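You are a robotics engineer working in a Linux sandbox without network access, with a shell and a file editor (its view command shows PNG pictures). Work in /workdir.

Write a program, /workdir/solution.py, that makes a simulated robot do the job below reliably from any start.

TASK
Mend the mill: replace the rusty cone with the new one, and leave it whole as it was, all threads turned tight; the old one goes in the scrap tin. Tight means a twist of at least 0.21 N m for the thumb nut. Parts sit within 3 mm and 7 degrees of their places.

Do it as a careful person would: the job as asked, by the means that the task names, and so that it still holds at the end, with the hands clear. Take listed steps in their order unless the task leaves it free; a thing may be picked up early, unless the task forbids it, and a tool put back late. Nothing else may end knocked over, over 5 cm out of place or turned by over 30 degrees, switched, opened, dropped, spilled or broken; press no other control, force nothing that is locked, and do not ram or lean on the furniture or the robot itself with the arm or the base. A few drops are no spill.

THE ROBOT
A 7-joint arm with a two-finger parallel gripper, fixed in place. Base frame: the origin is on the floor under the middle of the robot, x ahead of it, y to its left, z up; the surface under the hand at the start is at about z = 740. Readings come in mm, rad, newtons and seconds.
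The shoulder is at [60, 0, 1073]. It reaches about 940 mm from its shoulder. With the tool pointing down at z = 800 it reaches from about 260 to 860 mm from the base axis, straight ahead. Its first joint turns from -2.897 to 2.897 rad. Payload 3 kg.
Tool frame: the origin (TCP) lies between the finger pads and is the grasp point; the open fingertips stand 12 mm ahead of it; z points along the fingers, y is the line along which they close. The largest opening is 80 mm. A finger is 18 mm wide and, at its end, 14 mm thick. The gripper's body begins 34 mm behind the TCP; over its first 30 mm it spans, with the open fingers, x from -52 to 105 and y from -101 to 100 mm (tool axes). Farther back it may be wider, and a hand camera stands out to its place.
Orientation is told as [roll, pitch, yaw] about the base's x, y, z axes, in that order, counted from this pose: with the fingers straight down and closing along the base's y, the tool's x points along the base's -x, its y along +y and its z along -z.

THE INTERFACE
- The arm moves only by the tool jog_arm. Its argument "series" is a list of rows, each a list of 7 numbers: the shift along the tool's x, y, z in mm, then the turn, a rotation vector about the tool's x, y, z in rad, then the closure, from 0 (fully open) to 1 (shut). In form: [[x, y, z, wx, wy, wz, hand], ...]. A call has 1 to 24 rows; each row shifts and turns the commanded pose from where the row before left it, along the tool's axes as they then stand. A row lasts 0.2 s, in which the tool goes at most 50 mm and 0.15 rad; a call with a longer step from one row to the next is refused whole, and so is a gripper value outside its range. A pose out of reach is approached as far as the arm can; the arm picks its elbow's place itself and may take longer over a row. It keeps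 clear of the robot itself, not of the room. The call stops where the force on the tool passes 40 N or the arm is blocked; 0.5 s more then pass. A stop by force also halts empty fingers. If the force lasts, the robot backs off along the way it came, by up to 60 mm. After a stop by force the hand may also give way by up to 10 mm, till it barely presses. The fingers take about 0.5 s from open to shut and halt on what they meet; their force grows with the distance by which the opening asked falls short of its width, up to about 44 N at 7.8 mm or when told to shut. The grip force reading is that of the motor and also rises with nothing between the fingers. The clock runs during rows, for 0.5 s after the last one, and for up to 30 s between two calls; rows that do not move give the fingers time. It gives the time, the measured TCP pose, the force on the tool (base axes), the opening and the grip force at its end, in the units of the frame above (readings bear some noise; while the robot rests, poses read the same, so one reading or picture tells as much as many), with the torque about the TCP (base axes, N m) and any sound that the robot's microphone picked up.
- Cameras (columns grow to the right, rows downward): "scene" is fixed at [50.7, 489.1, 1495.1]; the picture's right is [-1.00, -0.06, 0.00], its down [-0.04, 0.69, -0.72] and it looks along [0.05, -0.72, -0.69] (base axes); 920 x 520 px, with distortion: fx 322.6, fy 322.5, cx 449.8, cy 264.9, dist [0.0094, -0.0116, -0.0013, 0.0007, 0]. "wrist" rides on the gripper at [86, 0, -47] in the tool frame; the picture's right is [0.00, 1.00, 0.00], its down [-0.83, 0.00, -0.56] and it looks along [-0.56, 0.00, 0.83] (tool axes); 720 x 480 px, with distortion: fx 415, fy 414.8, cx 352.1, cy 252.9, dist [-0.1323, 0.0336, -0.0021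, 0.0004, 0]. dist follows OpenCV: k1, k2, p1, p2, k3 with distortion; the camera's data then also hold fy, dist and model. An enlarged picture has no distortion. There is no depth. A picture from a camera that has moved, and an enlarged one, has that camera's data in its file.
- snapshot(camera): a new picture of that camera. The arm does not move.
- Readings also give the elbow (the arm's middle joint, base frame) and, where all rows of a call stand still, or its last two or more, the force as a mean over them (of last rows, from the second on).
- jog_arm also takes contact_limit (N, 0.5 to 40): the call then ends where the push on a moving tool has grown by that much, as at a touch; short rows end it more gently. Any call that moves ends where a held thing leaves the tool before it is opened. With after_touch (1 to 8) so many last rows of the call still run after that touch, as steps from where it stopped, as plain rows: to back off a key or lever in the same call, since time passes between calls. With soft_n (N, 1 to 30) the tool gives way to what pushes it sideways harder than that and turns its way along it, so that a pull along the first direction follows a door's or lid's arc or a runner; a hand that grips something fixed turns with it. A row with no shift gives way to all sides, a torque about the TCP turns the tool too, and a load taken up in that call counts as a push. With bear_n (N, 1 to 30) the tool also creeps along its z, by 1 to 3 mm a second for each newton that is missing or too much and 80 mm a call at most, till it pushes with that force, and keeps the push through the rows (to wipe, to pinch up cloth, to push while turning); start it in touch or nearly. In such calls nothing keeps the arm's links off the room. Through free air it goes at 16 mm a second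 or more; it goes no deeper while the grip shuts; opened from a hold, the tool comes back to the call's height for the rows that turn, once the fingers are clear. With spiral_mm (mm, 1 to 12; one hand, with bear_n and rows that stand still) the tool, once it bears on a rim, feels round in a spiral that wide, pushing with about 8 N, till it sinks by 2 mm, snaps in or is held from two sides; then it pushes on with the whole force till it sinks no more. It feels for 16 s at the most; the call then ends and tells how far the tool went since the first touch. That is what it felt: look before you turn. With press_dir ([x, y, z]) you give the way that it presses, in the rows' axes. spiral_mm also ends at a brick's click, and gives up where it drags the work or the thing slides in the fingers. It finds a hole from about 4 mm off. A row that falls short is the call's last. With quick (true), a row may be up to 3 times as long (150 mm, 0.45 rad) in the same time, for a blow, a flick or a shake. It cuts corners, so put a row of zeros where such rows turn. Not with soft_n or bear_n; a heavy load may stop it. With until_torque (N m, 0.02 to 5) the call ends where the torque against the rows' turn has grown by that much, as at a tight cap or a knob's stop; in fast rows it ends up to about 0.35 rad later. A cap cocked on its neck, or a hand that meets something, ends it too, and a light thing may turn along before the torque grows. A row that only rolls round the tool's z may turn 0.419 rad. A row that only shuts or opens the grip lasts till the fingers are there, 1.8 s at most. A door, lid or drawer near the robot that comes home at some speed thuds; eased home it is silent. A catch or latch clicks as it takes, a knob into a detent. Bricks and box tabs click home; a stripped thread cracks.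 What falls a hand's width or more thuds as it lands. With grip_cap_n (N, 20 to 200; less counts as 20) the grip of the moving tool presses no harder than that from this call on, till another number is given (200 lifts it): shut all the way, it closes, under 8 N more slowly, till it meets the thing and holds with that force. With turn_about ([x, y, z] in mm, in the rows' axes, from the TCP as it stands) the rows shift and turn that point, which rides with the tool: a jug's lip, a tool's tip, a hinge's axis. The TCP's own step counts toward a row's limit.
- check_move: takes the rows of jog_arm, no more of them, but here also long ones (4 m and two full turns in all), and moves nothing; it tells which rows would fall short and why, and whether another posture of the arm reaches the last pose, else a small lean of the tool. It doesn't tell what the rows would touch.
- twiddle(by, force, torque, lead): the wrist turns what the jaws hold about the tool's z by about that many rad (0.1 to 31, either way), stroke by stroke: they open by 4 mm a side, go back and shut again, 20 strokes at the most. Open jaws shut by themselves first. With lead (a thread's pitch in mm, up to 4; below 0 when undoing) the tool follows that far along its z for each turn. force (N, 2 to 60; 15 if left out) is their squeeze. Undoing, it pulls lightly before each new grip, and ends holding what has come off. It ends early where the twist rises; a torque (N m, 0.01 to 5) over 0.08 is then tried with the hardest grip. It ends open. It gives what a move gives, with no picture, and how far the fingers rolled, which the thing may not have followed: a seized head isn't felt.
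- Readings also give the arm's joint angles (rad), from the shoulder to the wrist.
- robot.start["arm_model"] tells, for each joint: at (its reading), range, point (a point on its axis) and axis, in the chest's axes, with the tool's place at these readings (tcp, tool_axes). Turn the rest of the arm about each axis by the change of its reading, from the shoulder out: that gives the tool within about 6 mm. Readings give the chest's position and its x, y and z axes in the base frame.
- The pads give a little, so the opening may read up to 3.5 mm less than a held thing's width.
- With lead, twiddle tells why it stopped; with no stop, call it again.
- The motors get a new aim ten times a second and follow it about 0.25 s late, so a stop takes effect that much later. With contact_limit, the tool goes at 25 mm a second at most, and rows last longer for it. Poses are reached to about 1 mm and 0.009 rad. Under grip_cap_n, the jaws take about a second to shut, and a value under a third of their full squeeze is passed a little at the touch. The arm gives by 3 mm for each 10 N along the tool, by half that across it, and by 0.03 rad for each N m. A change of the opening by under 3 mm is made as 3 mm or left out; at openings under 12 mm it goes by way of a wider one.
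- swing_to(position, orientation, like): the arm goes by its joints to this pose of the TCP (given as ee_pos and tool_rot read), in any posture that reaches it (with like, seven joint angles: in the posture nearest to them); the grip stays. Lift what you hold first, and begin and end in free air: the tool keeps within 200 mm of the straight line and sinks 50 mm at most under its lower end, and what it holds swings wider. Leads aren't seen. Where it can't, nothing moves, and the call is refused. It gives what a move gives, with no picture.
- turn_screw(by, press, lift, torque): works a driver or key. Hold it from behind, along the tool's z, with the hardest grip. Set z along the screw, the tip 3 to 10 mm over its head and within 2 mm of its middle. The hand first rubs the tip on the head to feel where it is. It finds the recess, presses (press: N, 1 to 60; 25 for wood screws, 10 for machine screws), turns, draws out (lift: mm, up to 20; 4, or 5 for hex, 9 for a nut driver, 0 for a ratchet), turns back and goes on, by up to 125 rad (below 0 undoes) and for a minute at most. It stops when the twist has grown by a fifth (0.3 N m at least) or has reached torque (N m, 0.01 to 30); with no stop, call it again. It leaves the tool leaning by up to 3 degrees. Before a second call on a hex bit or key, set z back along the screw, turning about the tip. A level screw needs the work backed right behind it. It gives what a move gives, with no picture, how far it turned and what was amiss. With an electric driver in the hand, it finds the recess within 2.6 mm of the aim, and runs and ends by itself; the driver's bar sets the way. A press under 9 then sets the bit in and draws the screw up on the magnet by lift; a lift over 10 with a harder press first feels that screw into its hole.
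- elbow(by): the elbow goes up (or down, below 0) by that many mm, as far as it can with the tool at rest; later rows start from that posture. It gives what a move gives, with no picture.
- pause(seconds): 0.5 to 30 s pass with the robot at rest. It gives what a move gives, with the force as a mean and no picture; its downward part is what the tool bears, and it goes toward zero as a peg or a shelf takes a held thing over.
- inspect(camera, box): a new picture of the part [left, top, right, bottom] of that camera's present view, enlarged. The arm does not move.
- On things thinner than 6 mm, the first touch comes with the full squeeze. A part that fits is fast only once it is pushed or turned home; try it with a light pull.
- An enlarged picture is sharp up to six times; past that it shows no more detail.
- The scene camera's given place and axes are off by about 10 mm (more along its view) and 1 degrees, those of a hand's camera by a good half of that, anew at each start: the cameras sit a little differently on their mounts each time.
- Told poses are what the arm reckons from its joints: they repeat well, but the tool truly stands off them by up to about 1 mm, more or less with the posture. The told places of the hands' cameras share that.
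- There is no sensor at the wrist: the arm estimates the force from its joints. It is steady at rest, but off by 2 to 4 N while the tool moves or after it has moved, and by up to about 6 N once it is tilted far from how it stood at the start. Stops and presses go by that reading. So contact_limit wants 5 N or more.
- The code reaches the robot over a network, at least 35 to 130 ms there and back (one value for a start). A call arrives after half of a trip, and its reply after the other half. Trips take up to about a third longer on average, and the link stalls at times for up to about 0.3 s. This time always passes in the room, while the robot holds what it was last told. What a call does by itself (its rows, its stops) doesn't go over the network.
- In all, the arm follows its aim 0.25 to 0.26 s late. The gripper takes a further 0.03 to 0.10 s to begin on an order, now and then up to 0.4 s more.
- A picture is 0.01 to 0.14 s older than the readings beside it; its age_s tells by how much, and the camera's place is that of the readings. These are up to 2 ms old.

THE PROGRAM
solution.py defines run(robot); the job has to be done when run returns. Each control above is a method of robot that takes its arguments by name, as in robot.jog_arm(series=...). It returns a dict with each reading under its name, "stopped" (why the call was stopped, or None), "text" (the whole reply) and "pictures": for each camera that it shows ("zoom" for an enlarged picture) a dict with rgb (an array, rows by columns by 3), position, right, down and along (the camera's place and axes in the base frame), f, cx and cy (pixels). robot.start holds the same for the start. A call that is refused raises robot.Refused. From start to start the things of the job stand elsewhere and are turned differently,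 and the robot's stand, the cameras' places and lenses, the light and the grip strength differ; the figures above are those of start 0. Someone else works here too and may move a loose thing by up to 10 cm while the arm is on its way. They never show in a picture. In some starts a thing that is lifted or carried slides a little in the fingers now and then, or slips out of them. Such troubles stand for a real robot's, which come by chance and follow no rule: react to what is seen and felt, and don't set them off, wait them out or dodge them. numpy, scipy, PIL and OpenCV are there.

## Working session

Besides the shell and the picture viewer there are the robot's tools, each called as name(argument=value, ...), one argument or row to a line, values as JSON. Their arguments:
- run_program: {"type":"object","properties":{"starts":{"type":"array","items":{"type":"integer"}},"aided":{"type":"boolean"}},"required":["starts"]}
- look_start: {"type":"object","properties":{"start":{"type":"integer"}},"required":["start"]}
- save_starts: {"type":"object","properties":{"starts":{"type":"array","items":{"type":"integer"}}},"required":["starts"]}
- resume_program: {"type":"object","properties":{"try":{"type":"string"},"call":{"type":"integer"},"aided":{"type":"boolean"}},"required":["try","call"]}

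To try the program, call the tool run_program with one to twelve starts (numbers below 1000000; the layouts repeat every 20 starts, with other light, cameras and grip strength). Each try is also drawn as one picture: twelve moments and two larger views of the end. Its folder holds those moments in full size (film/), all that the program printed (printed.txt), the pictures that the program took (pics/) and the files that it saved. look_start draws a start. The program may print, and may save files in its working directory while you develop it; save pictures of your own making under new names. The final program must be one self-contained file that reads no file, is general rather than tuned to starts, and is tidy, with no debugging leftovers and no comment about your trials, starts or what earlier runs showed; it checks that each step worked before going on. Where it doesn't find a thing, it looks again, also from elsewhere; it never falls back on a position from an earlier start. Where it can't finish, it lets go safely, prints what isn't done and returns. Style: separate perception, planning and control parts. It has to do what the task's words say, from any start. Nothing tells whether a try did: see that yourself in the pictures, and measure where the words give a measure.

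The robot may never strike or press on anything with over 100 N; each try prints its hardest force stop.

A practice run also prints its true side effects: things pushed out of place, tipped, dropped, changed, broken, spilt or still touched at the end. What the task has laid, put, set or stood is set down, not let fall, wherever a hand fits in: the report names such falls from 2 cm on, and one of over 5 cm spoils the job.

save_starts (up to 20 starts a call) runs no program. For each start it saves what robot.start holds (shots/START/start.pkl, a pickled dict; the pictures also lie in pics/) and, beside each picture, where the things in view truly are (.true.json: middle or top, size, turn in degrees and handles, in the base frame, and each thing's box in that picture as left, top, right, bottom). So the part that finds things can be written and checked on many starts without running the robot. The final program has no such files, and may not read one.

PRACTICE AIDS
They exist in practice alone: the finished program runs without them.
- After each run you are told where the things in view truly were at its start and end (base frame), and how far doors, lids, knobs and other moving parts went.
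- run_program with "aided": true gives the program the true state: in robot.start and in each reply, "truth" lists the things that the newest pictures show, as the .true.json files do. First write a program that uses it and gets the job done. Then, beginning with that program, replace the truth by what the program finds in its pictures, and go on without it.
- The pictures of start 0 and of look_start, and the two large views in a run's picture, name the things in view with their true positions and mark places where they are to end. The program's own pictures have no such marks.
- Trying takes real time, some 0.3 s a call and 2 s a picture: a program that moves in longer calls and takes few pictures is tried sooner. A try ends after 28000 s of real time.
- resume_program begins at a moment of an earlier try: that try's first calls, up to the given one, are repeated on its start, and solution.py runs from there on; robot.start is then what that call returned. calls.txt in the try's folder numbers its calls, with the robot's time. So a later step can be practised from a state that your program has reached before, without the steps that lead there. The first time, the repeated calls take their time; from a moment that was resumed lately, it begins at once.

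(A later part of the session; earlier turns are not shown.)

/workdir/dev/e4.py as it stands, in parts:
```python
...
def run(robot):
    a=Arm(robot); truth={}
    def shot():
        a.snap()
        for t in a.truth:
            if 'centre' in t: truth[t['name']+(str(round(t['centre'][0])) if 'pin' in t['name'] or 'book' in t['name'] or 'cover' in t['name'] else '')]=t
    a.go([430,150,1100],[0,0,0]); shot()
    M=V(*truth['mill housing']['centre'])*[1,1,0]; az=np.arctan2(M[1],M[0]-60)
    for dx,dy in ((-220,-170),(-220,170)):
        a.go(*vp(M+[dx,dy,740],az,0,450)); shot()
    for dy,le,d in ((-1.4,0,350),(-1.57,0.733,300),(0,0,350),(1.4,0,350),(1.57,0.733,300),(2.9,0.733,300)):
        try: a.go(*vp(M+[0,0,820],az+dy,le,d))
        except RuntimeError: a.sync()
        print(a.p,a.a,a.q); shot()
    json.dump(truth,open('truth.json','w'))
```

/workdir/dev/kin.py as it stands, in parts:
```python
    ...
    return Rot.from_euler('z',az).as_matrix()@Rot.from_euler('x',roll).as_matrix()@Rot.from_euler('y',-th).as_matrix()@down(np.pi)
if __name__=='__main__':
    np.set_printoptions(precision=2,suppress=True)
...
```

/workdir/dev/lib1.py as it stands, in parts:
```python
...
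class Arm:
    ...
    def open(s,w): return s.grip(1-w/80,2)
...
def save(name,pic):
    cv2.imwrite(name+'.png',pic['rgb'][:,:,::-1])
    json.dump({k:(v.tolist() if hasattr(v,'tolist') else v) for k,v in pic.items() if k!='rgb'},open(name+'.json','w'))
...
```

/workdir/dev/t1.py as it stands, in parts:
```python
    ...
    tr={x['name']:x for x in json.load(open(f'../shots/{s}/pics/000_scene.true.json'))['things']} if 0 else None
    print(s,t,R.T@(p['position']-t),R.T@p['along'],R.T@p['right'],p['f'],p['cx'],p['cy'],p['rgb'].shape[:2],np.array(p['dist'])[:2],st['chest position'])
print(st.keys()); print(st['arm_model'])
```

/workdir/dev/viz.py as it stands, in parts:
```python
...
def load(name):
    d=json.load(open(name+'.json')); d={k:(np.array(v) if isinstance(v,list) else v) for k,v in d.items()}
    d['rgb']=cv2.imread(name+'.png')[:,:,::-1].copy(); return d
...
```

View /workdir/v/a.png

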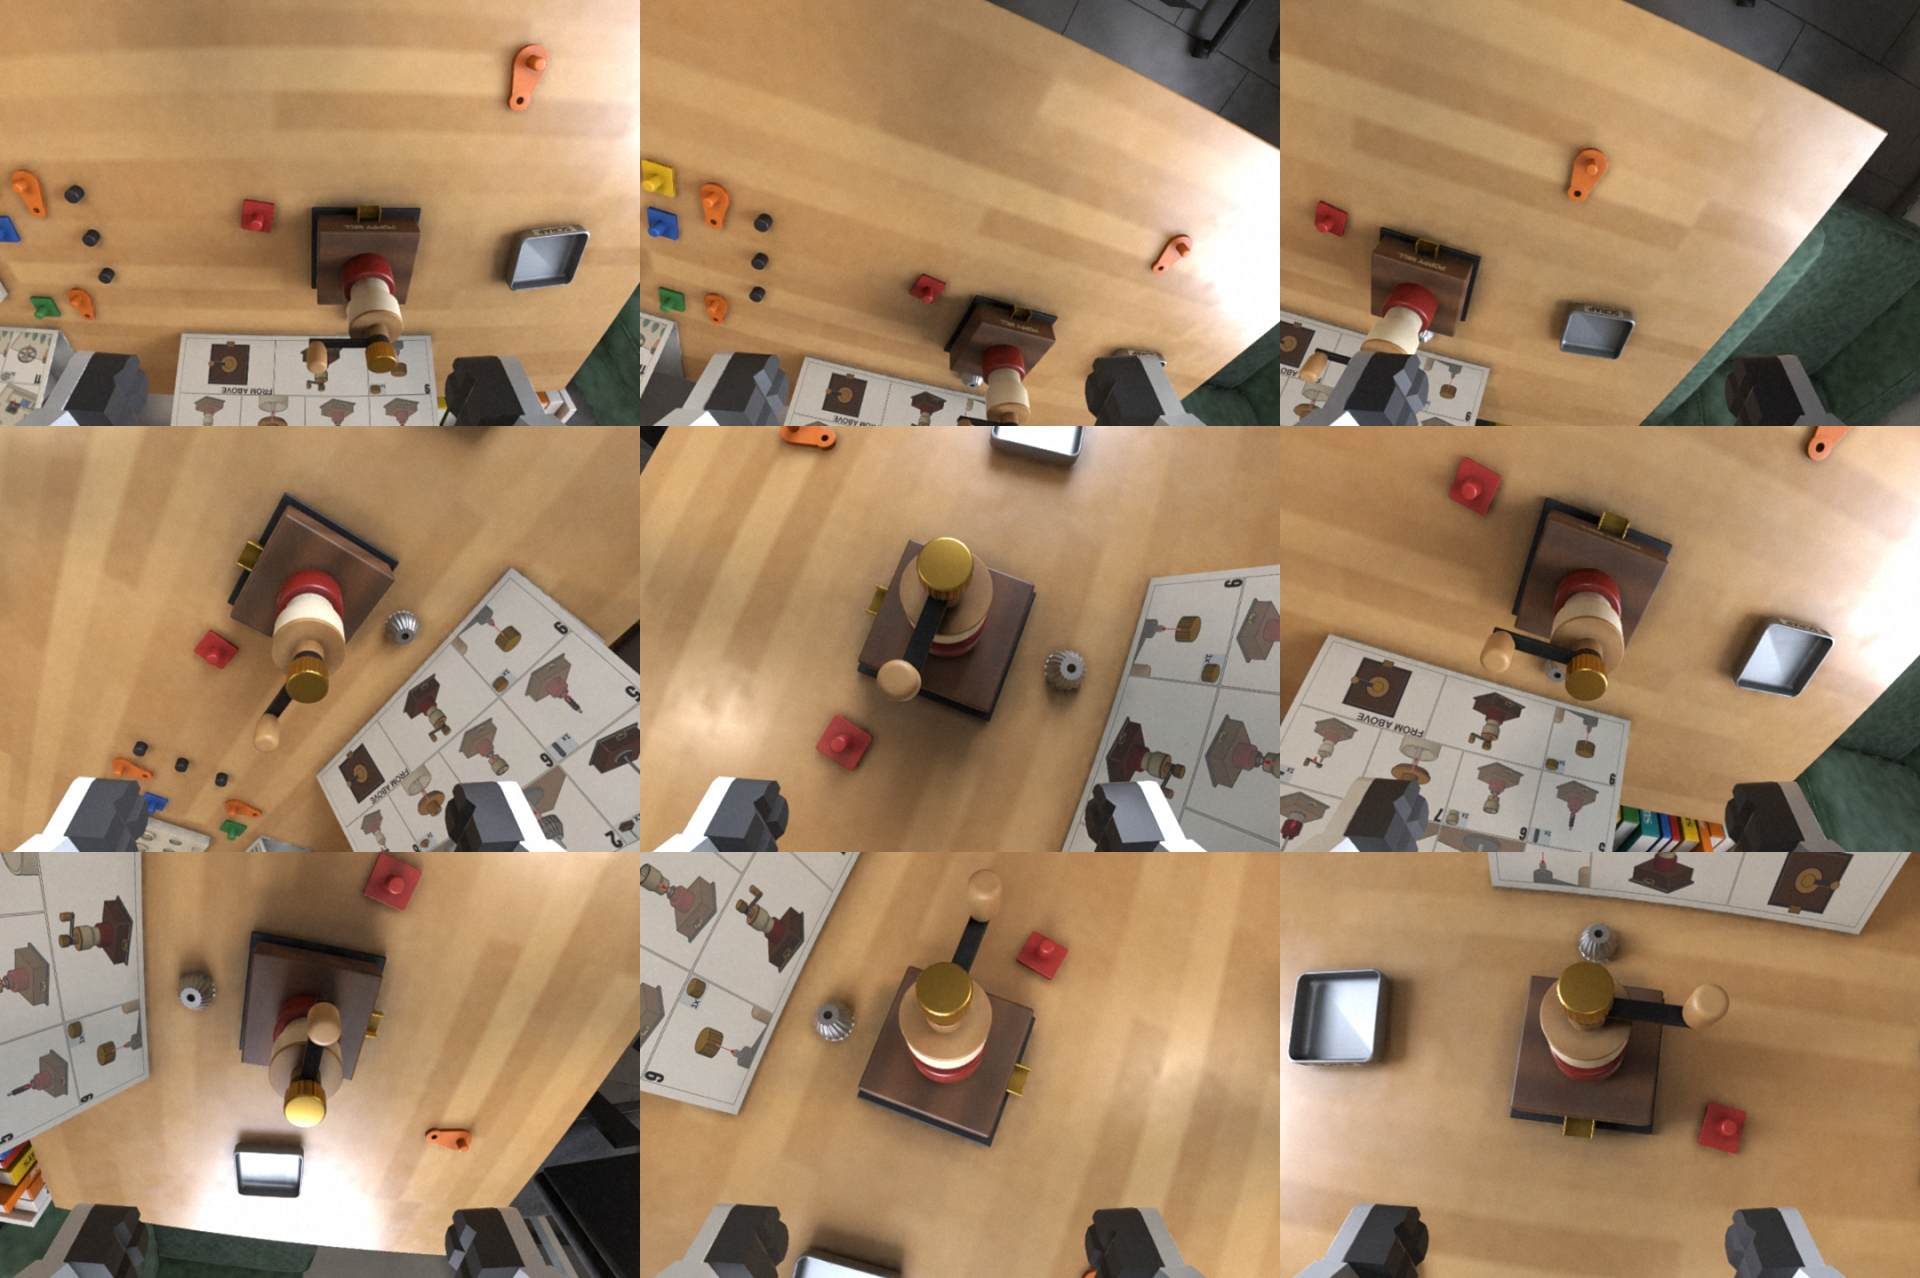

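```bash
mkdir -p /workdir/src; cd /workdir/src; cat > 0_head.py <<'E'
"""Mend the poppy mill: strip the shaft, swap the rusty cone for the new one, rebuild, tighten.

The file has four parts: the shapes of the things, perception (pictures to poses), planning
(grips, parking places and paths) and control (moves and the steps of the job).
Lengths are in mm, angles in rad, poses are 4 x 4 matrices in the robot's base frame.
"""
from dataclasses import dataclass, field, replace

import cv2
import numpy as np
from scipy.spatial.transform import Rotation

UP = np.array([0.0, 0.0, 1.0])
QUARTER = np.pi / 2


def frame(position=(0, 0, 0), turn=(0, 0, 0)):
    """A pose from a position and a rotation vector."""
    pose = np.eye(4)
    pose[:3, :3] = cv2.Rodrigues(np.array(turn, float))[0]
    pose[:3, 3] = position
    return pose


def standing(x, y, z, yaw=0.0):
    return frame((x, y, z), (0, 0, yaw))


def apply(pose, points):
    return np.asarray(points, float) @ pose[:3, :3].T + pose[:3, 3]


def wrap(angle, period=2 * np.pi):
    return (angle + period / 2) % period - period / 2


def heading(vector):
    return float(np.arctan2(vector[1], vector[0]))


def flat(angle):
    """The level unit vector with this heading."""
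    return np.array([np.cos(angle), np.sin(angle), 0.0])


def grid(*axes):
    return np.stack(np.meshgrid(*axes, indexing="ij"), -1).reshape(-1, len(axes))


def span(low, high, step):
    return np.linspace(low, high, int(np.ceil(abs(high - low) / step)) + 1)


E
cat > 1_shapes.py <<'E'
# ======================================================================================
# Shapes
# ======================================================================================

@dataclass(frozen=True)
class Lathe:
    """A solid turned about z. Wall and bore are (radius, z) corners from the foot up."""
    wall: tuple
    bore: tuple = ()
    at: tuple = (0, 0, 0)

    def inside(self, points, slack=0.7):
        x, y, z = np.moveaxis(points - self.at, -1, 0)
        radius = np.hypot(x, y)
        radii, heights = np.array(self.wall, float).T
        outer = np.minimum(np.interp(z - slack, heights, radii, 0, 0),
                           np.interp(z + slack, heights, radii, 0, 0))
        solid = radius < outer - slack
        if self.bore:
            radii, heights = np.array(self.bore, float).T
            solid &= radius > np.interp(z, heights, radii, -9, -9) + slack
        return solid

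    def edges(self, eye, step):
        """Points and directions of the rims, and of the flanks as seen from the eye."""
        points, tangents = [], []
        for radius, z in self.wall + self.bore[:1] + self.bore[-1:]:
            angle = span(0, 2 * np.pi, min(step / radius, 0.35))[1:]
            ring = np.stack([np.cos(angle), np.sin(angle), 0 * angle], 1)
            points.append(ring * radius + z * UP)
            tangents.append(np.cross(UP, ring))
        eye = eye - self.at
        for (r0, z0), (r1, z1) in zip(self.wall, self.wall[1:]):
            if z1 - z0 < 3:
                continue
            slope = (r1 - r0) / (z1 - z0)
            cosine = (r0 + slope * (eye[2] - z0)) / max(np.hypot(*eye[:2]), 1e-6)
            if abs(cosine) < 0.98:
                z = span(z0 + 1, z1 - 1, step)[:, None]
                for side in (-1, 1):
                    out = flat(heading(eye) + side * np.arccos(cosine))
                    points.append(out * (r0 + slope * (z - z0)) + z * UP)
                    tangents.append(np.tile(out * slope + UP, (len(z), 1)))
        return np.vstack(points) + self.at, np.vstack(tangents)

    def surface(self, step):
        corners = np.array(((0, self.wall[0][1]),) + self.wall + ((0, self.wall[-1][1]),), float)
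        points = []
        for a, b in zip(corners, corners[1:]):
            for radius, z in np.linspace(a, b, int(np.linalg.norm(b - a) / step) + 2):
                angle = span(0, 2 * np.pi, step / max(radius, 1))
                points.append(np.stack([radius * np.cos(angle), radius * np.sin(angle), z + 0 * angle], 1))
        return np.vstack(points) + self.at


@dataclass(frozen=True)
class Block:
    """A box between two corners; its edges are taken to end `corner` short of each other."""
    low: tuple
    high: tuple
    corner: float = 1.0
    at: tuple = (0, 0, 0)

    def inside(self, points, slack=0.7):
        points = points - self.at
        return np.all((points > np.add(self.low, slack)) & (points < np.subtract(self.high, slack)), -1)

    def edges(self, eye, step):
        """Points and directions of the level edges."""
        points = []
        for along in (0, 1):
            axes = list(zip(self.low, self.high))
            axes[along] = span(self.low[along] + self.corner, self.high[along] - self.corner, step)
            points.append(grid(*axes))
        tangents = [np.tile(np.eye(3)[along], (len(p), 1)) for along, p in enumerate(points)]
        return np.vstack(points) + self.at, np.vstack(tangents)

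    def surface(self, step):
        points = grid(*(span(a, b, step) for a, b in zip(self.low, self.high)))
        return points[~self.inside(points + self.at, 0.1)] + self.at


def raised(solids, height):
    return tuple(replace(s, at=(s.at[0], s.at[1], s.at[2] + height)) for s in solids)


def outline(solids, eye, step):
    """The edge points of a body that the eye sees, with their directions, in the body's frame."""
    points, tangents = map(np.vstack, zip(*(solid.edges(eye, step) for solid in solids)))
    sight = eye - points
    sight /= np.linalg.norm(sight, axis=1, keepdims=True)
    rays = points[:, None] + sight[:, None] * (1.5 * 1.16 ** np.arange(34))[:, None]
    seen = ~np.any([solid.inside(rays).any(1) for solid in solids], 0)
    return points[seen], tangents[seen]


E
cat > 2_see.py <<'E'
# ======================================================================================
# Perception
# ======================================================================================

def sample(image, pixels):
    """Bilinear values of an image at an array of pixels whose last axis is (column, row)."""
    maps = pixels.reshape(len(pixels), -1, 2).astype(np.float32)
    values = cv2.remap(image, maps, None, cv2.INTER_LINEAR)
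    return values.reshape(pixels.shape[:-1] + image.shape[2:])


class View:
    """One wrist picture. `mount` leads from the camera's told pose to its true one."""

    def __init__(self, picture, mount):
        self.rgb = picture["rgb"]
        self.mount = mount
        self.told = frame(picture["position"])
        axes = np.array([picture["right"], picture["down"], picture["along"]]).T
        self.told[:3, :3] = Rotation.from_matrix(axes).as_matrix()
        self.focal = np.array([picture["f"], picture.get("fy", picture["f"])])
        self.centre = np.array([picture["cx"], picture["cy"]])
        self.distortion = np.array(picture.get("dist", [0] * 5), float)
        lab = cv2.cvtColor(self.rgb.astype(np.float32) / 255, cv2.COLOR_RGB2Lab)
        self.lab = cv2.GaussianBlur(lab, (0, 0), 0.8)
        self.clear = np.zeros(self.rgb.shape[:2], np.float32)
        self.clear[3:-3, 3:-3] = 1
        self._fields = {}

    @property
    def pose(self):
        return self.told @ self.mount

    def lens(self, points):
        """Pixels of points given in the camera's frame."""
        x, y = np.moveaxis(points[..., :2] / np.maximum(points[..., 2:], 1.0), -1, 0)
        k1, k2, p1, p2, k3 = self.distortion
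        r2 = np.minimum(x * x + y * y, 3.0)
        k = 1 + r2 * (k1 + r2 * (k2 + r2 * k3))
        u = x * k + 2 * p1 * x * y + p2 * (r2 + 2 * x * x)
        v = y * k + 2 * p2 * x * y + p1 * (r2 + 2 * y * y)
        return np.clip(np.stack([u, v], -1) * self.focal + self.centre, -5000, 5000)

    def pixels(self, points):
        return self.lens(apply(np.linalg.inv(self.pose), points))

    def on_level(self, pixel, height):
        """Where the ray through a pixel meets the level plane at this height."""
        ideal = (np.asarray(pixel, float) - self.centre) / self.focal
        x, y = cv2.undistortPoints(ideal.reshape(1, 1, 2), np.eye(3), self.distortion).ravel()
        pose = self.pose
        ray = pose[:3, :3] @ [x, y, 1]
        return pose[:3, 3] + ray * (height - pose[2, 3]) / min(ray[2], -0.05)

    def hide(self, points, margin):
        """Leave out the part of the picture that a convex thing covers."""
        hull = cv2.convexHull(self.pixels(points).round().astype(np.int32))
        cv2.fillConvexPoly(self.clear, hull, 0)
        cv2.polylines(self.clear, [hull], True, 0, 2 * margin)
        self._fields = {}

    def edge_field(self, blur):
        """Edge strength (0 to 1) and direction at each pixel, as a vector of twice the angle."""
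        if blur not in self._fields:
            gx = cv2.Sobel(self.lab, cv2.CV_32F, 1, 0, scale=1 / 8)
            gy = cv2.Sobel(self.lab, cv2.CV_32F, 0, 1, scale=1 / 8)
            double = np.dstack([(gx * gx - gy * gy).sum(2), 2 * (gx * gy).sum(2)])
            double /= np.linalg.norm(double, axis=2, keepdims=True) + 2.5
            self._fields[blur] = cv2.GaussianBlur(double * self.clear[..., None], (0, 0), blur)
        return self._fields[blur]

    def edge_offsets(self, pixels, normals, reach):
        """Distance along each normal to the best edge within reach, and trust in it."""
        steps = span(-reach - 1, reach + 1, 0.5)
        sideways = normals[:, None, None, ::-1] * [-1, 1] * np.array([-1.3, 0, 1.3])[:, None]
        strips = pixels[:, None, None] + normals[:, None, None] * steps[:, None, None] + sideways
        colours = sample(self.lab, strips).mean(2)
        slope = np.linalg.norm(colours[:, 2:] - colours[:, :-2], axis=2)
        before, middle, after = slope[:, :-2], slope[:, 1:-1], slope[:, 2:]
        strength = middle ** 2 / (middle ** 2 + 6) * ((middle > before) & (middle >= after))
        best = np.argmax(strength * np.exp(-0.5 * (steps[2:-2] / reach) ** 2), 1)
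        a, b, c, trust = (v[np.arange(len(best)), best] for v in (before, middle, after, strength))
        offsets = steps[2:-2][best] + 0.25 * np.clip((c - a) / np.maximum(2 * b - a - c, 1e-6), -1, 1)
        return offsets, trust * (sample(self.clear, pixels) > 0.99)


def image_edges(view, solids, to_camera, spacing=6.0):
    """A body's visible edge points, their pixels and their normals in the picture."""
    eye = np.linalg.inv(to_camera)[:3, 3]
    points, tangents = outline(solids, eye, spacing * np.linalg.norm(eye) / view.focal[0])
    pixels = view.lens(apply(to_camera, points))
    along = view.lens(apply(to_camera, points + 0.1 * tangents)) - pixels
    along /= np.linalg.norm(along, axis=1, keepdims=True) + 1e-9
    return points, pixels, along[:, ::-1] * [1, -1]


def agreement(view, pixels, normals, blur):
    """How well the picture has an edge at each model pixel: 1 is fully, 0 is chance."""
    nx, ny = normals.T
    return (sample(view.edge_field(blur), pixels) * np.stack([nx * nx - ny * ny, 2 * nx * ny], 1)).sum(-1)


def support(views, solids, pose):
    """The share of a body's outline that the pictures confirm; 0 if too little is in view."""
    total = count = 0.0
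    for view in views:
        _, pixels, normals = image_edges(view, solids, np.linalg.inv(view.pose) @ pose, 3.0)
        visible = sample(view.clear, pixels) > 0.99
        if visible.mean() > 0.3:
            total += agreement(view, pixels[visible], normals[visible], 0.6).sum()
            count += visible.sum()
    return total / count if count else 0.0


def sweep(view, solids, pose, shifts, blur):
    """The agreement of a body's outline with the picture, for each of some shifts of its pose."""
    points, _, normals = image_edges(view, solids, np.linalg.inv(view.pose) @ pose)
    pixels = view.pixels(apply(pose, points) + shifts[:, None])
    visible = sample(view.clear, pixels).sum(1)
    return agreement(view, pixels, normals, blur).sum(1) / np.maximum(visible, 0.6 * len(points))


def fit_edges(views, solids, to_camera, freedom, reaches=(6, 4, 2, 2)):
    """Parameters x for which the outline at to_camera(x, view) lies on the pictures' edges.

    `freedom` is the spread expected of each parameter about zero."""
    freedom = np.array(freedom, float)
    x = np.zeros(len(freedom))
    for reach in reaches:
        rows, offsets, trust = [], [], []
        for view in views:
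            points, pixels, normals = image_edges(view, solids, to_camera(x, view))
            nudged = [view.lens(apply(to_camera(x + d, view), points)) for d in np.diag(freedom / 100)]
            rows.append(100 * np.stack([((n - pixels) * normals).sum(1) for n in nudged], 1))
            for gathered, new in zip((offsets, trust), view.edge_offsets(pixels, normals, reach)):
                gathered.append(new)
        rows, offsets, trust = np.vstack(rows), np.hstack(offsets), np.hstack(trust)
        step = np.zeros(len(x))
        for scale in reach * np.array([1, 0.6, 0.4, 0.3, 0.25]):
            weighted = rows.T * trust / (1 + ((offsets - rows @ step) / scale) ** 2) ** 2
            step = np.linalg.solve(weighted @ rows + np.eye(len(x)), weighted @ offsets - x / freedom)
        x = x + step * freedom
    return x


def refine(views, solids, pose, moves, reaches=(6, 4, 2, 2)):
    """Fit a pose to the pictures. `moves` are the (shift, turn) ways in which it may be off."""
    moves = np.array(moves, float)

    def moved(x):
        change = x @ moves
        result = frame(pose[:3, 3] + change[:3], change[3:])
        result[:3, :3] = result[:3, :3] @ pose[:3, :3]
        return result

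    return moved(fit_edges(views, solids, lambda x, view: np.linalg.inv(view.pose) @ moved(x),
                           np.ones(len(moves)), reaches))


SLIDE = [(5, 0, 0, 0, 0, 0), (0, 5, 0, 0, 0, 0)]
RISE = [(0, 0, 5, 0, 0, 0)]
SPIN = [(0, 0, 0, 0, 0, 0.1)]

E
cat > ../dev/P.py <<'E'
import sys,glob,json,time,os
os.environ['OPENBLAS_NUM_THREADS']='1'
sys.path.insert(0,'/workdir/dev')
for f in sorted(glob.glob('/workdir/src/[0-9]*.py')): exec(compile(open(f).read(),f,'exec'))
np.set_printoptions(precision=2,suppress=True,linewidth=200)
def loadpic(f):
    d=json.load(open(f[:-4]+'.json')); d['rgb']=cv2.imread(f)[:,:,::-1].copy(); return d
def runpics(d): return [loadpic(f) for f in sorted(glob.glob(d+'/pics/*wrist.png'))]
def draw(view,bodies,z=2,crop=None,size=None):
    im=cv2.resize(view.rgb,None,fx=z,fy=z,interpolation=cv2.INTER_CUBIC); allp=[]
    im[cv2.resize(view.clear,None,fx=z,fy=z)<0.5]//=2
    for solids,pose in bodies:
        _,px,n=image_edges(view,solids,np.linalg.inv(view.pose)@pose,4.0); allp.append(px)
        for p in px: cv2.circle(im,tuple(((p+0.5)*z*8-4).round().astype(int)),7,(0,255,255),-1,cv2.LINE_AA,3)
    if crop is not None:
        p=allp[0]; c=(p.min(0)+p.max(0))/2*z; h=int((np.ptp(p,axis=0).max()/2+crop)*z)
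        im=cv2.getRectSubPix(im,(2*h,2*h),tuple(map(float,c)))
    return cv2.resize(im,size,interpolation=cv2.INTER_AREA) if size else im
def show(ims,cols,out='/workdir/v/a.png'):
    ims=list(ims)
    while len(ims)%cols: ims.append(ims[0]*0)
    cv2.imwrite(out,np.vstack([np.hstack(ims[i:i+cols]) for i in range(0,len(ims),cols)])[:,:,::-1])
E
cd ../dev; cat > c1.py <<'E'
from P import *
def stack(d):
    pl,ph,bx,bh,hr,hs,lr,lz,nr,nz,pz=d
    return (Block((-pl,-pl,0),(pl,pl,ph),6),Block((-bx,-bx,ph),(bx,bx,bh),6),
      Lathe(((hr,48),(hr,hs))),Lathe(((22.5,84),(22.5,98),(29,pz),(29,140))),Lathe(((lr,140),(lr,lz))),Lathe(((12,144),(12,170))),Lathe(((15,171),(nr,nz))))
D=np.array([70,6,62,48,31.5,84,29.5,144,15,188,112.])
def cal(run,D):
    T=json.load(open(run+'/truth.json')); M=T['mill housing']['centre']; mount=np.eye(4)
    vs=[View(p,mount) for p in runpics(run)[-6:]]; S=stack(D); pose=standing(M[0],M[1],740,-QUARTER)
    rows=[];rhs=[]
    for v in vs:
        sh=grid(span(-24,24,2),span(-24,24,2))@v.pose[:3,:2].T
        s=sweep(v,S,pose,sh,2.5); print(v.pose[:3,:3].T@sh[s.argmax()],round(s.max(),2),end=' '); rhs.append(v.pose[:3,:3].T@sh[s.argmax()])
    mount[:]=frame(-np.median(rhs,0))
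    x=fit_edges(vs,S,lambda x,v:np.linalg.inv(v.told@mount@frame(x[:3],x[3:6]))@pose@standing(*x[6:]),[8,8,8,.015,.015,.015,8,8,3,.05],(12,10,8,6,4,3,2,2))
    mount[:]=mount@frame(x[:3],x[3:6]); pose=pose@standing(*x[6:])
    print('\n',mount[:3,3],np.degrees(x[3:6]),x[6:9],np.degrees(x[9]),[round(support([v],S,pose),2) for v in vs])
    return vs,pose
if __name__=='__main__':
    for s in range(10):
        t=time.time(); vs,pose=cal(f'../runs/022_start{s}',D)
        if s==1: show([draw(v,[(stack(D),pose)],3,8,(640,640)) for v in vs],3)
    print(time.time()-t)
E
python c1.py
```

```text
[ 6.  0. -0.] 0.5 [ 6.  4. -0.] 0.4 [ 6. -0. -0.] 0.41 [6. 0. 0.] 0.39 [6. 2. 0.] 0.6 [ 6.  2. -0.] 0.47 
 [-7.31 -3.92  8.12] [-0.28  0.31 -0.03] [ 0.28  0.43 -0.79] -0.35278994596420526 [np.float64(0.7), np.float64(0.61), np.float64(0.66), np.float64(0.6), np.float64(0.81), np.float64(0.71)]
[-6. -0. -0.] 0.55 [-6.  2. -0.] 0.42 [-6. -0. -0.] 0.48 [-4. -0. -0.] 0.48 [-6. -0. -0.] 0.62 [-4.  2.  0.] 0.48 
 [4.21 0.19 4.07] [ 0.22  0.18 -0.06] [ 0.14 -0.1  -1.1 ] -0.2478417847888545 [np.float64(0.73), np.float64(0.63), np.float64(0.68), np.float64(0.67), np.float64(0.82), np.float64(0.69)]
[-2.  2. -0.] 0.44 [-2. -0. -0.] 0.38 [0. 0. 0.] 0.39 [-0.  2. -0.] 0.38 [0. 2. 0.] 0.55 [-2.  2. -0.] 0.42 
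 [ 1.02  1.53 -5.88] [ 0.5  -0.09  0.31] [-0.44 -0.74 -1.57] -0.2502468709533806 [np.float64(0.67), np.float64(0.6), np.float64(0.63), np.float64(0.61), np.float64(0.78), np.float64(0.62)]
[-6.  2.  0.] 0.49 [-6.  8. -0.] 0.33 [-6.  2. -0.] 0.44 [-6.  2.  0.] 0.45 [-6.  8.  0.] 0.53 [-6.  8.  0.] 0.42 
 [ 2.91 -3.22 16.6 ] [0.53 0.51 0.  ] [-0.05  0.09 -1.25] -0.2662938037193704 [np.float64(0.75), np.float64(0.63), np.float64(0.71), np.float64(0.71), np.float64(0.83), np.float64(0.73)]
[0. 0. 0.] 0.52 [0. 0. 0.] 0.46 [ 0. -2.  0.] 0.47 [-0. -2.  0.] 0.46 [-0. -2. -0.] 0.62 [-0. -2.  0.] 0.49 
 [-1.87  1.24 -1.18] [-0.    0.32  0.02] [ 0.54  0.26 -0.62] -0.3323239743464692 [np.float64(0.74), np.float64(0.64), np.float64(0.69), np.float64(0.65), np.float64(0.81), np.float64(0.71)]
[ 2. -0.  0.] 0.5 [ 2.  2. -0.] 0.4 [0. 0. 0.] 0.45 [ 0. -2. -0.] 0.43 [0. 0. 0.] 0.6 [0. 0. 0.] 0.45 
 [-1.79 -1.22  7.93] [-0.08  0.15  0.55] [ 0.02  0.89 -1.2 ] -0.5169989008748541 [np.float64(0.71), np.float64(0.62), np.float64(0.67), np.float64(0.63), np.float64(0.8), np.float64(0.68)]
[ 4. -6. -0.] 0.46 [ 4. -2. -0.] 0.35 [ 4. -6. -0.] 0.37 [ 6. -6.  0.] 0.37 [ 4. -2. -0.] 0.53 [ 6. -0. -0.] 0.41 
 [-3.02  2.71 12.  ] [ 0.13 -0.23 -0.6 ] [ 0.37 -0.44 -1.11] -0.14949350476012266 [np.float64(0.68), np.float64(0.61), np.float64(0.62), np.float64(0.6), np.float64(0.78), np.float64(0.64)]
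[ 0. -2.  0.] 0.56 [ 0. -2.  0.] 0.45 [-0. -4. -0.] 0.51 [-0. -2. -0.] 0.5 [ 0. -2. -0.] 0.61 [ 0. -2.  0.] 0.52 
 [-2.58  3.01  0.74] [ 0.15  0.46 -0.24] [ 0.02 -0.21 -1.31] -0.20351239748861244 [np.float64(0.75), np.float64(0.63), np.float64(0.69), np.float64(0.69), np.float64(0.8), np.float64(0.69)]
[-4.  2. -0.] 0.51 [-4.  2.  0.] 0.42 [-4. -0. -0.] 0.45 [-4.  2. -0.] 0.44 [-4.  2. -0.] 0.59 [-4.  2.  0.] 0.47 
 [-0.89 -2.4  -2.68] [-0.11  0.78  0.89] [-0.13 -0.1  -1.5 ] -0.35285905599208744 [np.float64(0.73), np.float64(0.64), np.float64(0.7), np.float64(0.65), np.float64(0.82), np.float64(0.7)]
[ 0. -4. -0.] 0.52 [ 0. -2. -0.] 0.41 [-0. -4. -0.] 0.44 [-2. -2.  0.] 0.41 [-2. -2.  0.] 0.58 [-2. -2.  0.] 0.47 
 [ 2.65 -0.47  2.28] [-0.56 -0.37 -0.01] [-0.88  0.32 -0.73] -0.338979363357062 [np.float64(0.69), np.float64(0.58), np.float64(0.64), np.float64(0.57), np.float64(0.77), np.float64(0.65)]
1.6728849411010742
```

View /workdir/v/a.png

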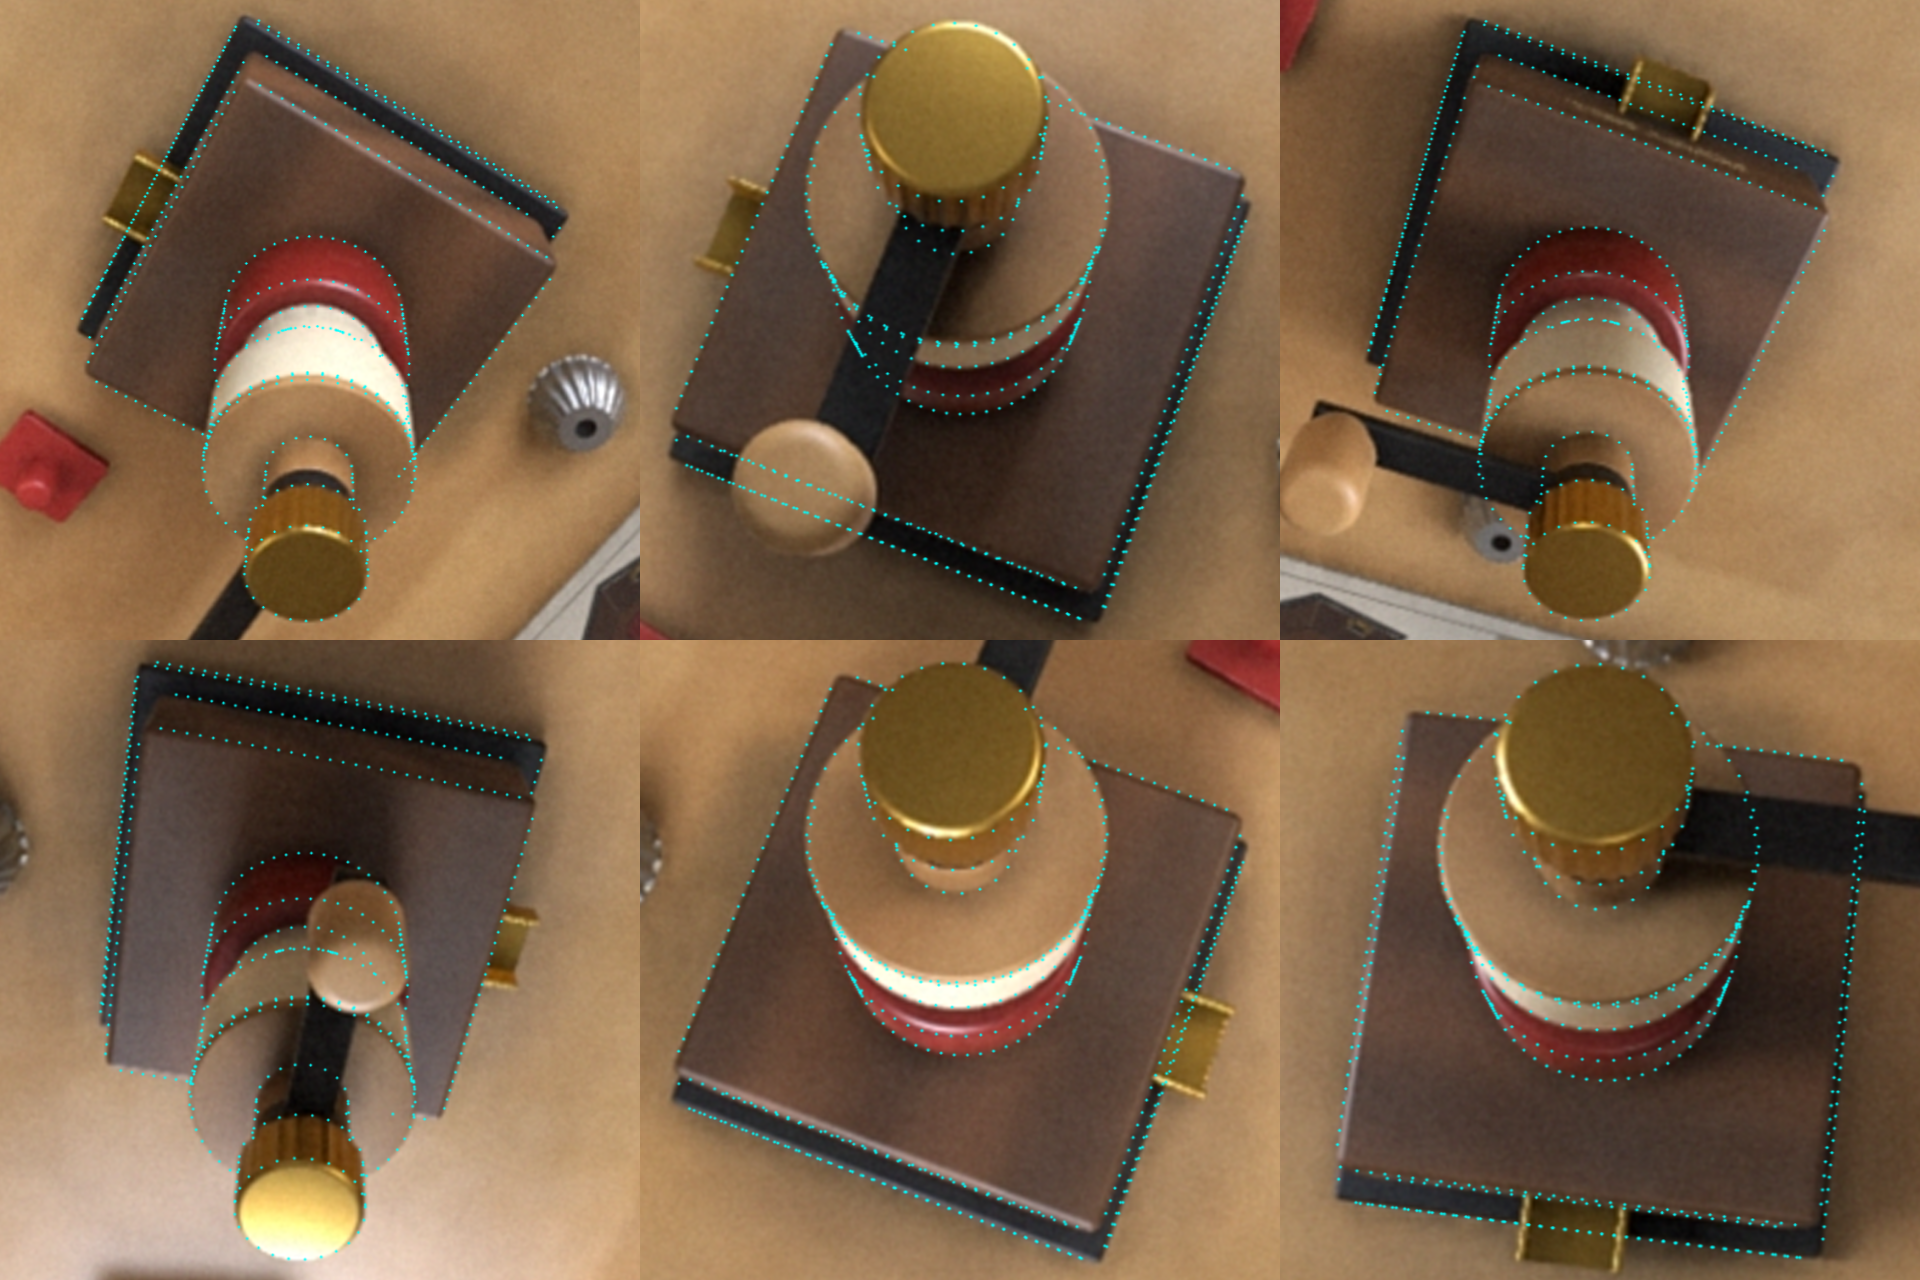

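```bash
cd /workdir/dev; cat > dims.py <<'E'
from P import *
def fit_dims(shape,D,items,prior=1.0,reaches=(3,2,2),spacing=4.0):
    """items: list of (view,pose)"""
    D=np.array(D,float); D0=D.copy()
    for reach in reaches:
        J=[];r=[];w=[]
        for v,pose in items:
            T=np.linalg.inv(v.pose)@pose; pts,px,n=image_edges(v,shape(D),T,spacing)
            try: j=np.stack([((image_edges(v,shape(D+e),T,spacing)[1]-px)*n).sum(1)/1e-5 for e in np.eye(len(D))*1e-5],1)
            except ValueError: continue
            o,t=v.edge_offsets(px,n,reach); ok=np.abs(j).max(1)<200; J.append(j[ok]);r.append(o[ok]);w.append(t[ok])
        J,r,w=np.vstack(J),np.hstack(r),np.hstack(w); s=np.zeros(len(D))
        for sc in reach*np.array([1,.6,.4,.3,.3]):
            W=J.T*w/(1+((r-J@s)/sc)**2)**2; s=np.linalg.solve(W@J+np.eye(len(D))/prior**2,W@r-(D-D0)/prior**2)
        D=D+s+np.random.rand(len(D))*1e-3
    return D
E
cat > c2.py <<'E'
from dims import *
def stack(d):
    pl,pl2,ph,p0,bx,bx2,bh,hr,h0,hs,fr,fz,pr,pz,lr,lz,hb,hz,nr,nz,n0=d
    return (Block((-pl,-pl2,p0),(pl,pl2,ph),6),Block((-bx,-bx2,ph),(bx,bx2,bh),6),
      Lathe(((hr,h0),(hr,hs))),Lathe(((fr,84),(fr,fz),(pr,pz),(pr,139.9))),Lathe(((lr,140),(lr,lz))),Lathe(((hb,144),(hb,hz))),Lathe(((12,158),(12,170))),Lathe(((nr,n0),(nr,nz))))
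D=np.array([70,70,6,0,62,62,48,31.5,48,84,22.5,98,29,112,29.5,144,12,158,15,188,170.])+np.random.rand(21)*1e-2
C={}
def cal(run,D,zs=0.01):
    T=json.load(open(run+'/truth.json')); M=T['mill housing']['centre']; S=stack(D); pose=standing(M[0],M[1],740,-QUARTER)
    if run not in C:
        mount=np.eye(4); vs=[View(p,mount) for p in runpics(run)[-6:]]; rhs=[]
        for v in vs:
            sh=grid(span(-24,24,2),span(-24,24,2))@v.pose[:3,:2].T
            s=sweep(v,S,pose,sh,2.5); rhs.append(v.pose[:3,:3].T@sh[s.argmax()]); v._fields={}
        mount[:]=frame(-np.median(rhs,0)); C[run]=(mount,vs); re=(12,10,8,6,4,3,2,2)
    else: re=(3,2,2)
    mount,vs=C[run]
    x=fit_edges(vs,S,lambda x,v:np.linalg.inv(v.told@mount@frame(x[:3],x[3:6]))@pose@standing(*x[6:]),[8,8,8,.015,.015,.015,8,8,zs,.05],re)
    mount[:]=mount@frame(x[:3],x[3:6]); pose=pose@standing(*x[6:])
    return vs,pose,x
if __name__=='__main__':
  for it in range(4):
    items=[];X=[]
    for s in range(10):
        vs,pose,x=cal(f'../runs/022_start{s}',D,3 if it==3 else 0.01); X.append([*x[6:9],np.degrees(x[9])])
        items+=[(v,pose) for v in vs]
    print(np.mean(X,0),np.std(X,0))
    if it<3: D=fit_dims(stack,D,items); print(D)
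  np.save('mounts.npy',[C[f'../runs/022_start{s}'][0] for s in range(10)]); print(np.array(X))
E
time python c2.py
```

```text
[ 0.01 -0.03 -0.   -0.29] [0.38 0.44 0.   0.11]
[ 70.06  70.04   6.81   3.69  62.28  62.08  46.02  31.5   47.2   83.06  23.55  95.55  29.76 112.35  29.66 143.24  11.88 158.52  14.78 187.14 170.26]
[-0.02  0.02  0.   -0.11] [0.4  0.44 0.   0.1 ]
[ 70.22  70.14   5.01   4.44  62.23  62.08  45.7   31.54  47.7   83.18  23.33  95.15  29.77 112.38  29.81 141.57  11.94 158.73  14.77 187.03 170.39]
[-0.03  0.04  0.   -0.04] [0.4  0.45 0.   0.09]
[ 70.2   70.13   4.94   4.63  62.23  62.1   45.5   31.56  47.95  83.3   23.26  95.1   29.78 112.34  29.81 141.37  11.98 158.86  14.74 186.97 170.4 ]
[-0.04  0.    0.38 -0.02] [0.39 0.44 0.29 0.09]
[[ 0.24  0.41  0.45 -0.07]
 [ 0.1  -0.17  0.47  0.  ]
 [-0.46 -0.79  0.07  0.06]
 [-0.07  0.12  0.07 -0.07]
 [ 0.5   0.22  0.96 -0.02]
 [-0.    0.8   0.25 -0.18]
 [ 0.38 -0.5   0.48  0.09]
 [ 0.01 -0.21  0.28  0.12]
 [-0.15 -0.14 -0.02 -0.08]
 [-0.93  0.29  0.75 -0.02]]
real	2m55.451s
user	2m54.597s
sys	0m1.124s
```

```bash
cd /workdir/dev; cat > c3.py <<'E'
from dims import *
mount=np.load('mounts.npy')[0]
def L(*a,bore=(),at=(0,0,0)): return Lathe(tuple(zip(a[::2],a[1::2])),tuple(zip(bore[::2],bore[1::2])),at)
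SH={
 'hop':((500,-160,0),lambda d:(L(d[0],0,d[0],d[1],d[2],d[3],d[2],d[4]),L(d[5],d[6],d[5],d[7],bore=(d[8],d[6],d[8],d[7]))),[23.3,11,29.8,28,58.5,12,60,74.5,4.6]),
 'worm':((500,-59,0),lambda d:(L(d[0],0,d[0],d[1],bore=(d[2],0,d[2],d[1])),),[8,55,4.6]),
 'hous':((501,40,0),lambda d:(L(d[0],0,d[0],d[1],bore=(28,0,28,30)),L(d[2],d[3],d[2],d[4],bore=(d[5],d[3],d[5],d[4]))),[31.5,35.3,19,37,52,15]),
 'ring':((500,160,0),lambda d:(L(d[0],0,d[0],d[1],bore=(22,0,d[2],d[1])),),[27,26,14]),
 'nut':((479,300,0),lambda d:(L(d[0],d[2],d[0],d[1]),),[14.8,17,0.3]),
 'crank':((399,260,-QUARTER),lambda d:(L(d[0],0,d[0],d[1],bore=(d[2],0,d[2],d[1])),Block((10,-d[3],d[4]),(d[5],d[3],d[6])),L(d[7],d[6],d[7],d[8],d[9],d[10],at=(d[11],0,0))),[12,12,4.6,6,1,72,6,10,30,6,34,64]),
 'cone':((734,110,0),lambda d:(L(d[0],0,d[0],d[1],d[2],d[3],bore=(d[4],0,d[4],d[3])),),[19.7,10,11.5,24,4.7]),
 'tin':((727,442,np.radians(-88)),lambda d:(Block((-d[0],-d[0],d[2]),(d[0],d[0],d[1]),8),),[49.5,21.5,1]),
 'shaft':((660,225,-QUARTER),lambda d:(L(d[0],48,d[0],d[1]),L(d[2],53,d[2],d[3],d[4],d[5]),L(d[6],77,d[6],d[7],d[8],d[9])),[28,53,20,63,11.5,77,4,180,2.8,183]),
}
ims=[]
for n,(p,sh,D) in SH.items():
    fs=[f'../runs/018_start0/{n}{i}{z}.png' for z in('z','') for i in range(3)]
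    if n=='shaft': fs+=[f'../runs/018_start0/rusty{i}z.png' for i in range(3)]
    vs=[]
    for f in fs:
        pic=loadpic(f)
        if f.endswith('z.png'):
            k=0.45; pic['rgb']=cv2.resize(pic['rgb'],None,fx=k,fy=k,interpolation=cv2.INTER_AREA); pic['f']*=k; pic['cx']=(pic['cx']+.5)*k-.5; pic['cy']=(pic['cy']+.5)*k-.5; pic.pop('fy',None)
        vs.append(View(pic,mount))
    D=np.array(D,float)+np.random.rand(len(D))*1e-2; p0=standing(p[0],p[1],740,p[2])
    for it in range(2):
        ps=[refine([v],sh(D),p0,SLIDE+(SPIN if n in('crank','tin') else []),(8,6,4,3,2)) for v in vs]
        D=fit_dims(sh,D,list(zip(vs,ps)),1.5,(4,3,2))
    print(n,D,[tuple((q[:2,3]-p[:2]).round(1).tolist()) for q in ps[:6]],[round(float(support([v],sh(D),q)),2) for v,q in zip(vs,ps)])
    ims+=[draw(v,[(sh(D),q)],2,6,(330,330)) for v,q in zip(vs[:3],ps)]
show(ims,6)
E
time python c3.py
```

```text
hop [23.32  9.61 29.62 27.5  60.   11.94 60.22 74.5   4.46] [(1.3, 0.3), (0.4, 0.5), (-0.0, 0.6), (1.0, 0.2), (0.4, 0.3), (0.1, 0.6)] [0.58, 0.58, 0.73, 0.58, 0.56, 0.7]
worm [ 7.98 55.02  4.5 ] [(1.4, 0.5), (0.4, 0.5), (0.1, 0.2), (0.6, 0.4), (0.3, 0.3), (0.2, 0.2)] [0.35, 0.46, 0.47, 0.38, 0.5, 0.42]
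hous [31.45 34.5  19.03 36.31 52.53 14.89] [(0.4, 0.4), (-0.1, 0.4), (-0.2, 0.5), (0.3, 0.4), (-0.0, 0.2), (-0.0, 0.5)] [0.71, 0.67, 0.82, 0.68, 0.64, 0.8]
ring [26.93 26.23 14.45] [(2.2, 0.2), (0.8, 0.3), (0.5, -0.0), (2.0, -0.1), (0.8, 0.1), (0.6, 0.0)] [0.75, 0.77, 0.93, 0.77, 0.74, 0.93]
nut [14.8  17.07 -0.15] [(2.0, -0.2), (1.0, -0.1), (0.2, -0.0), (1.5, -0.6), (0.9, -0.3), (0.5, 0.0)] [0.69, 0.71, 0.75, 0.74, 0.73, 0.81]
crank [11.84 12.17  4.44  5.91  0.93 71.93  4.7   9.96 32.14  7.59 34.51 64.15] [(0.4, -0.3), (0.8, 0.0), (0.2, 0.1), (0.3, -0.4), (0.7, -0.1), (0.3, 0.1)] [0.65, 0.67, 0.76, 0.64, 0.65, 0.74]
cone [19.88 10.03 11.18 24.43  4.5 ] [(1.4, -0.3), (0.5, -0.3), (0.2, -0.2), (0.8, -0.9), (0.5, -0.5), (0.4, -0.1)] [0.54, 0.47, 0.34, 0.67, 0.56, 0.4]
tin [49.53 21.5   0.55] [(0.1, 0.9), (0.5, 1.4), (0.3, 1.1), (0.2, 0.9), (0.4, 1.4), (0.1, 1.1)] [0.87, 0.85, 0.93, 0.82, 0.8, 0.92]
shaft [ 28.15  52.09  20.03  64.25  11.47  77.36   4.06 180.46   3.03 182.83] [(2.2, 0.6), (0.8, 0.7), (0.2, 0.0), (0.3, 0.4), (0.2, -0.0), (0.5, 0.1)] [0.0, 0.0, 0.74, 0.63, 0.62, 0.7, 0.66, 0.63, 0.74]
real	0m14.123s
user	0m13.764s
sys	0m0.324s
```

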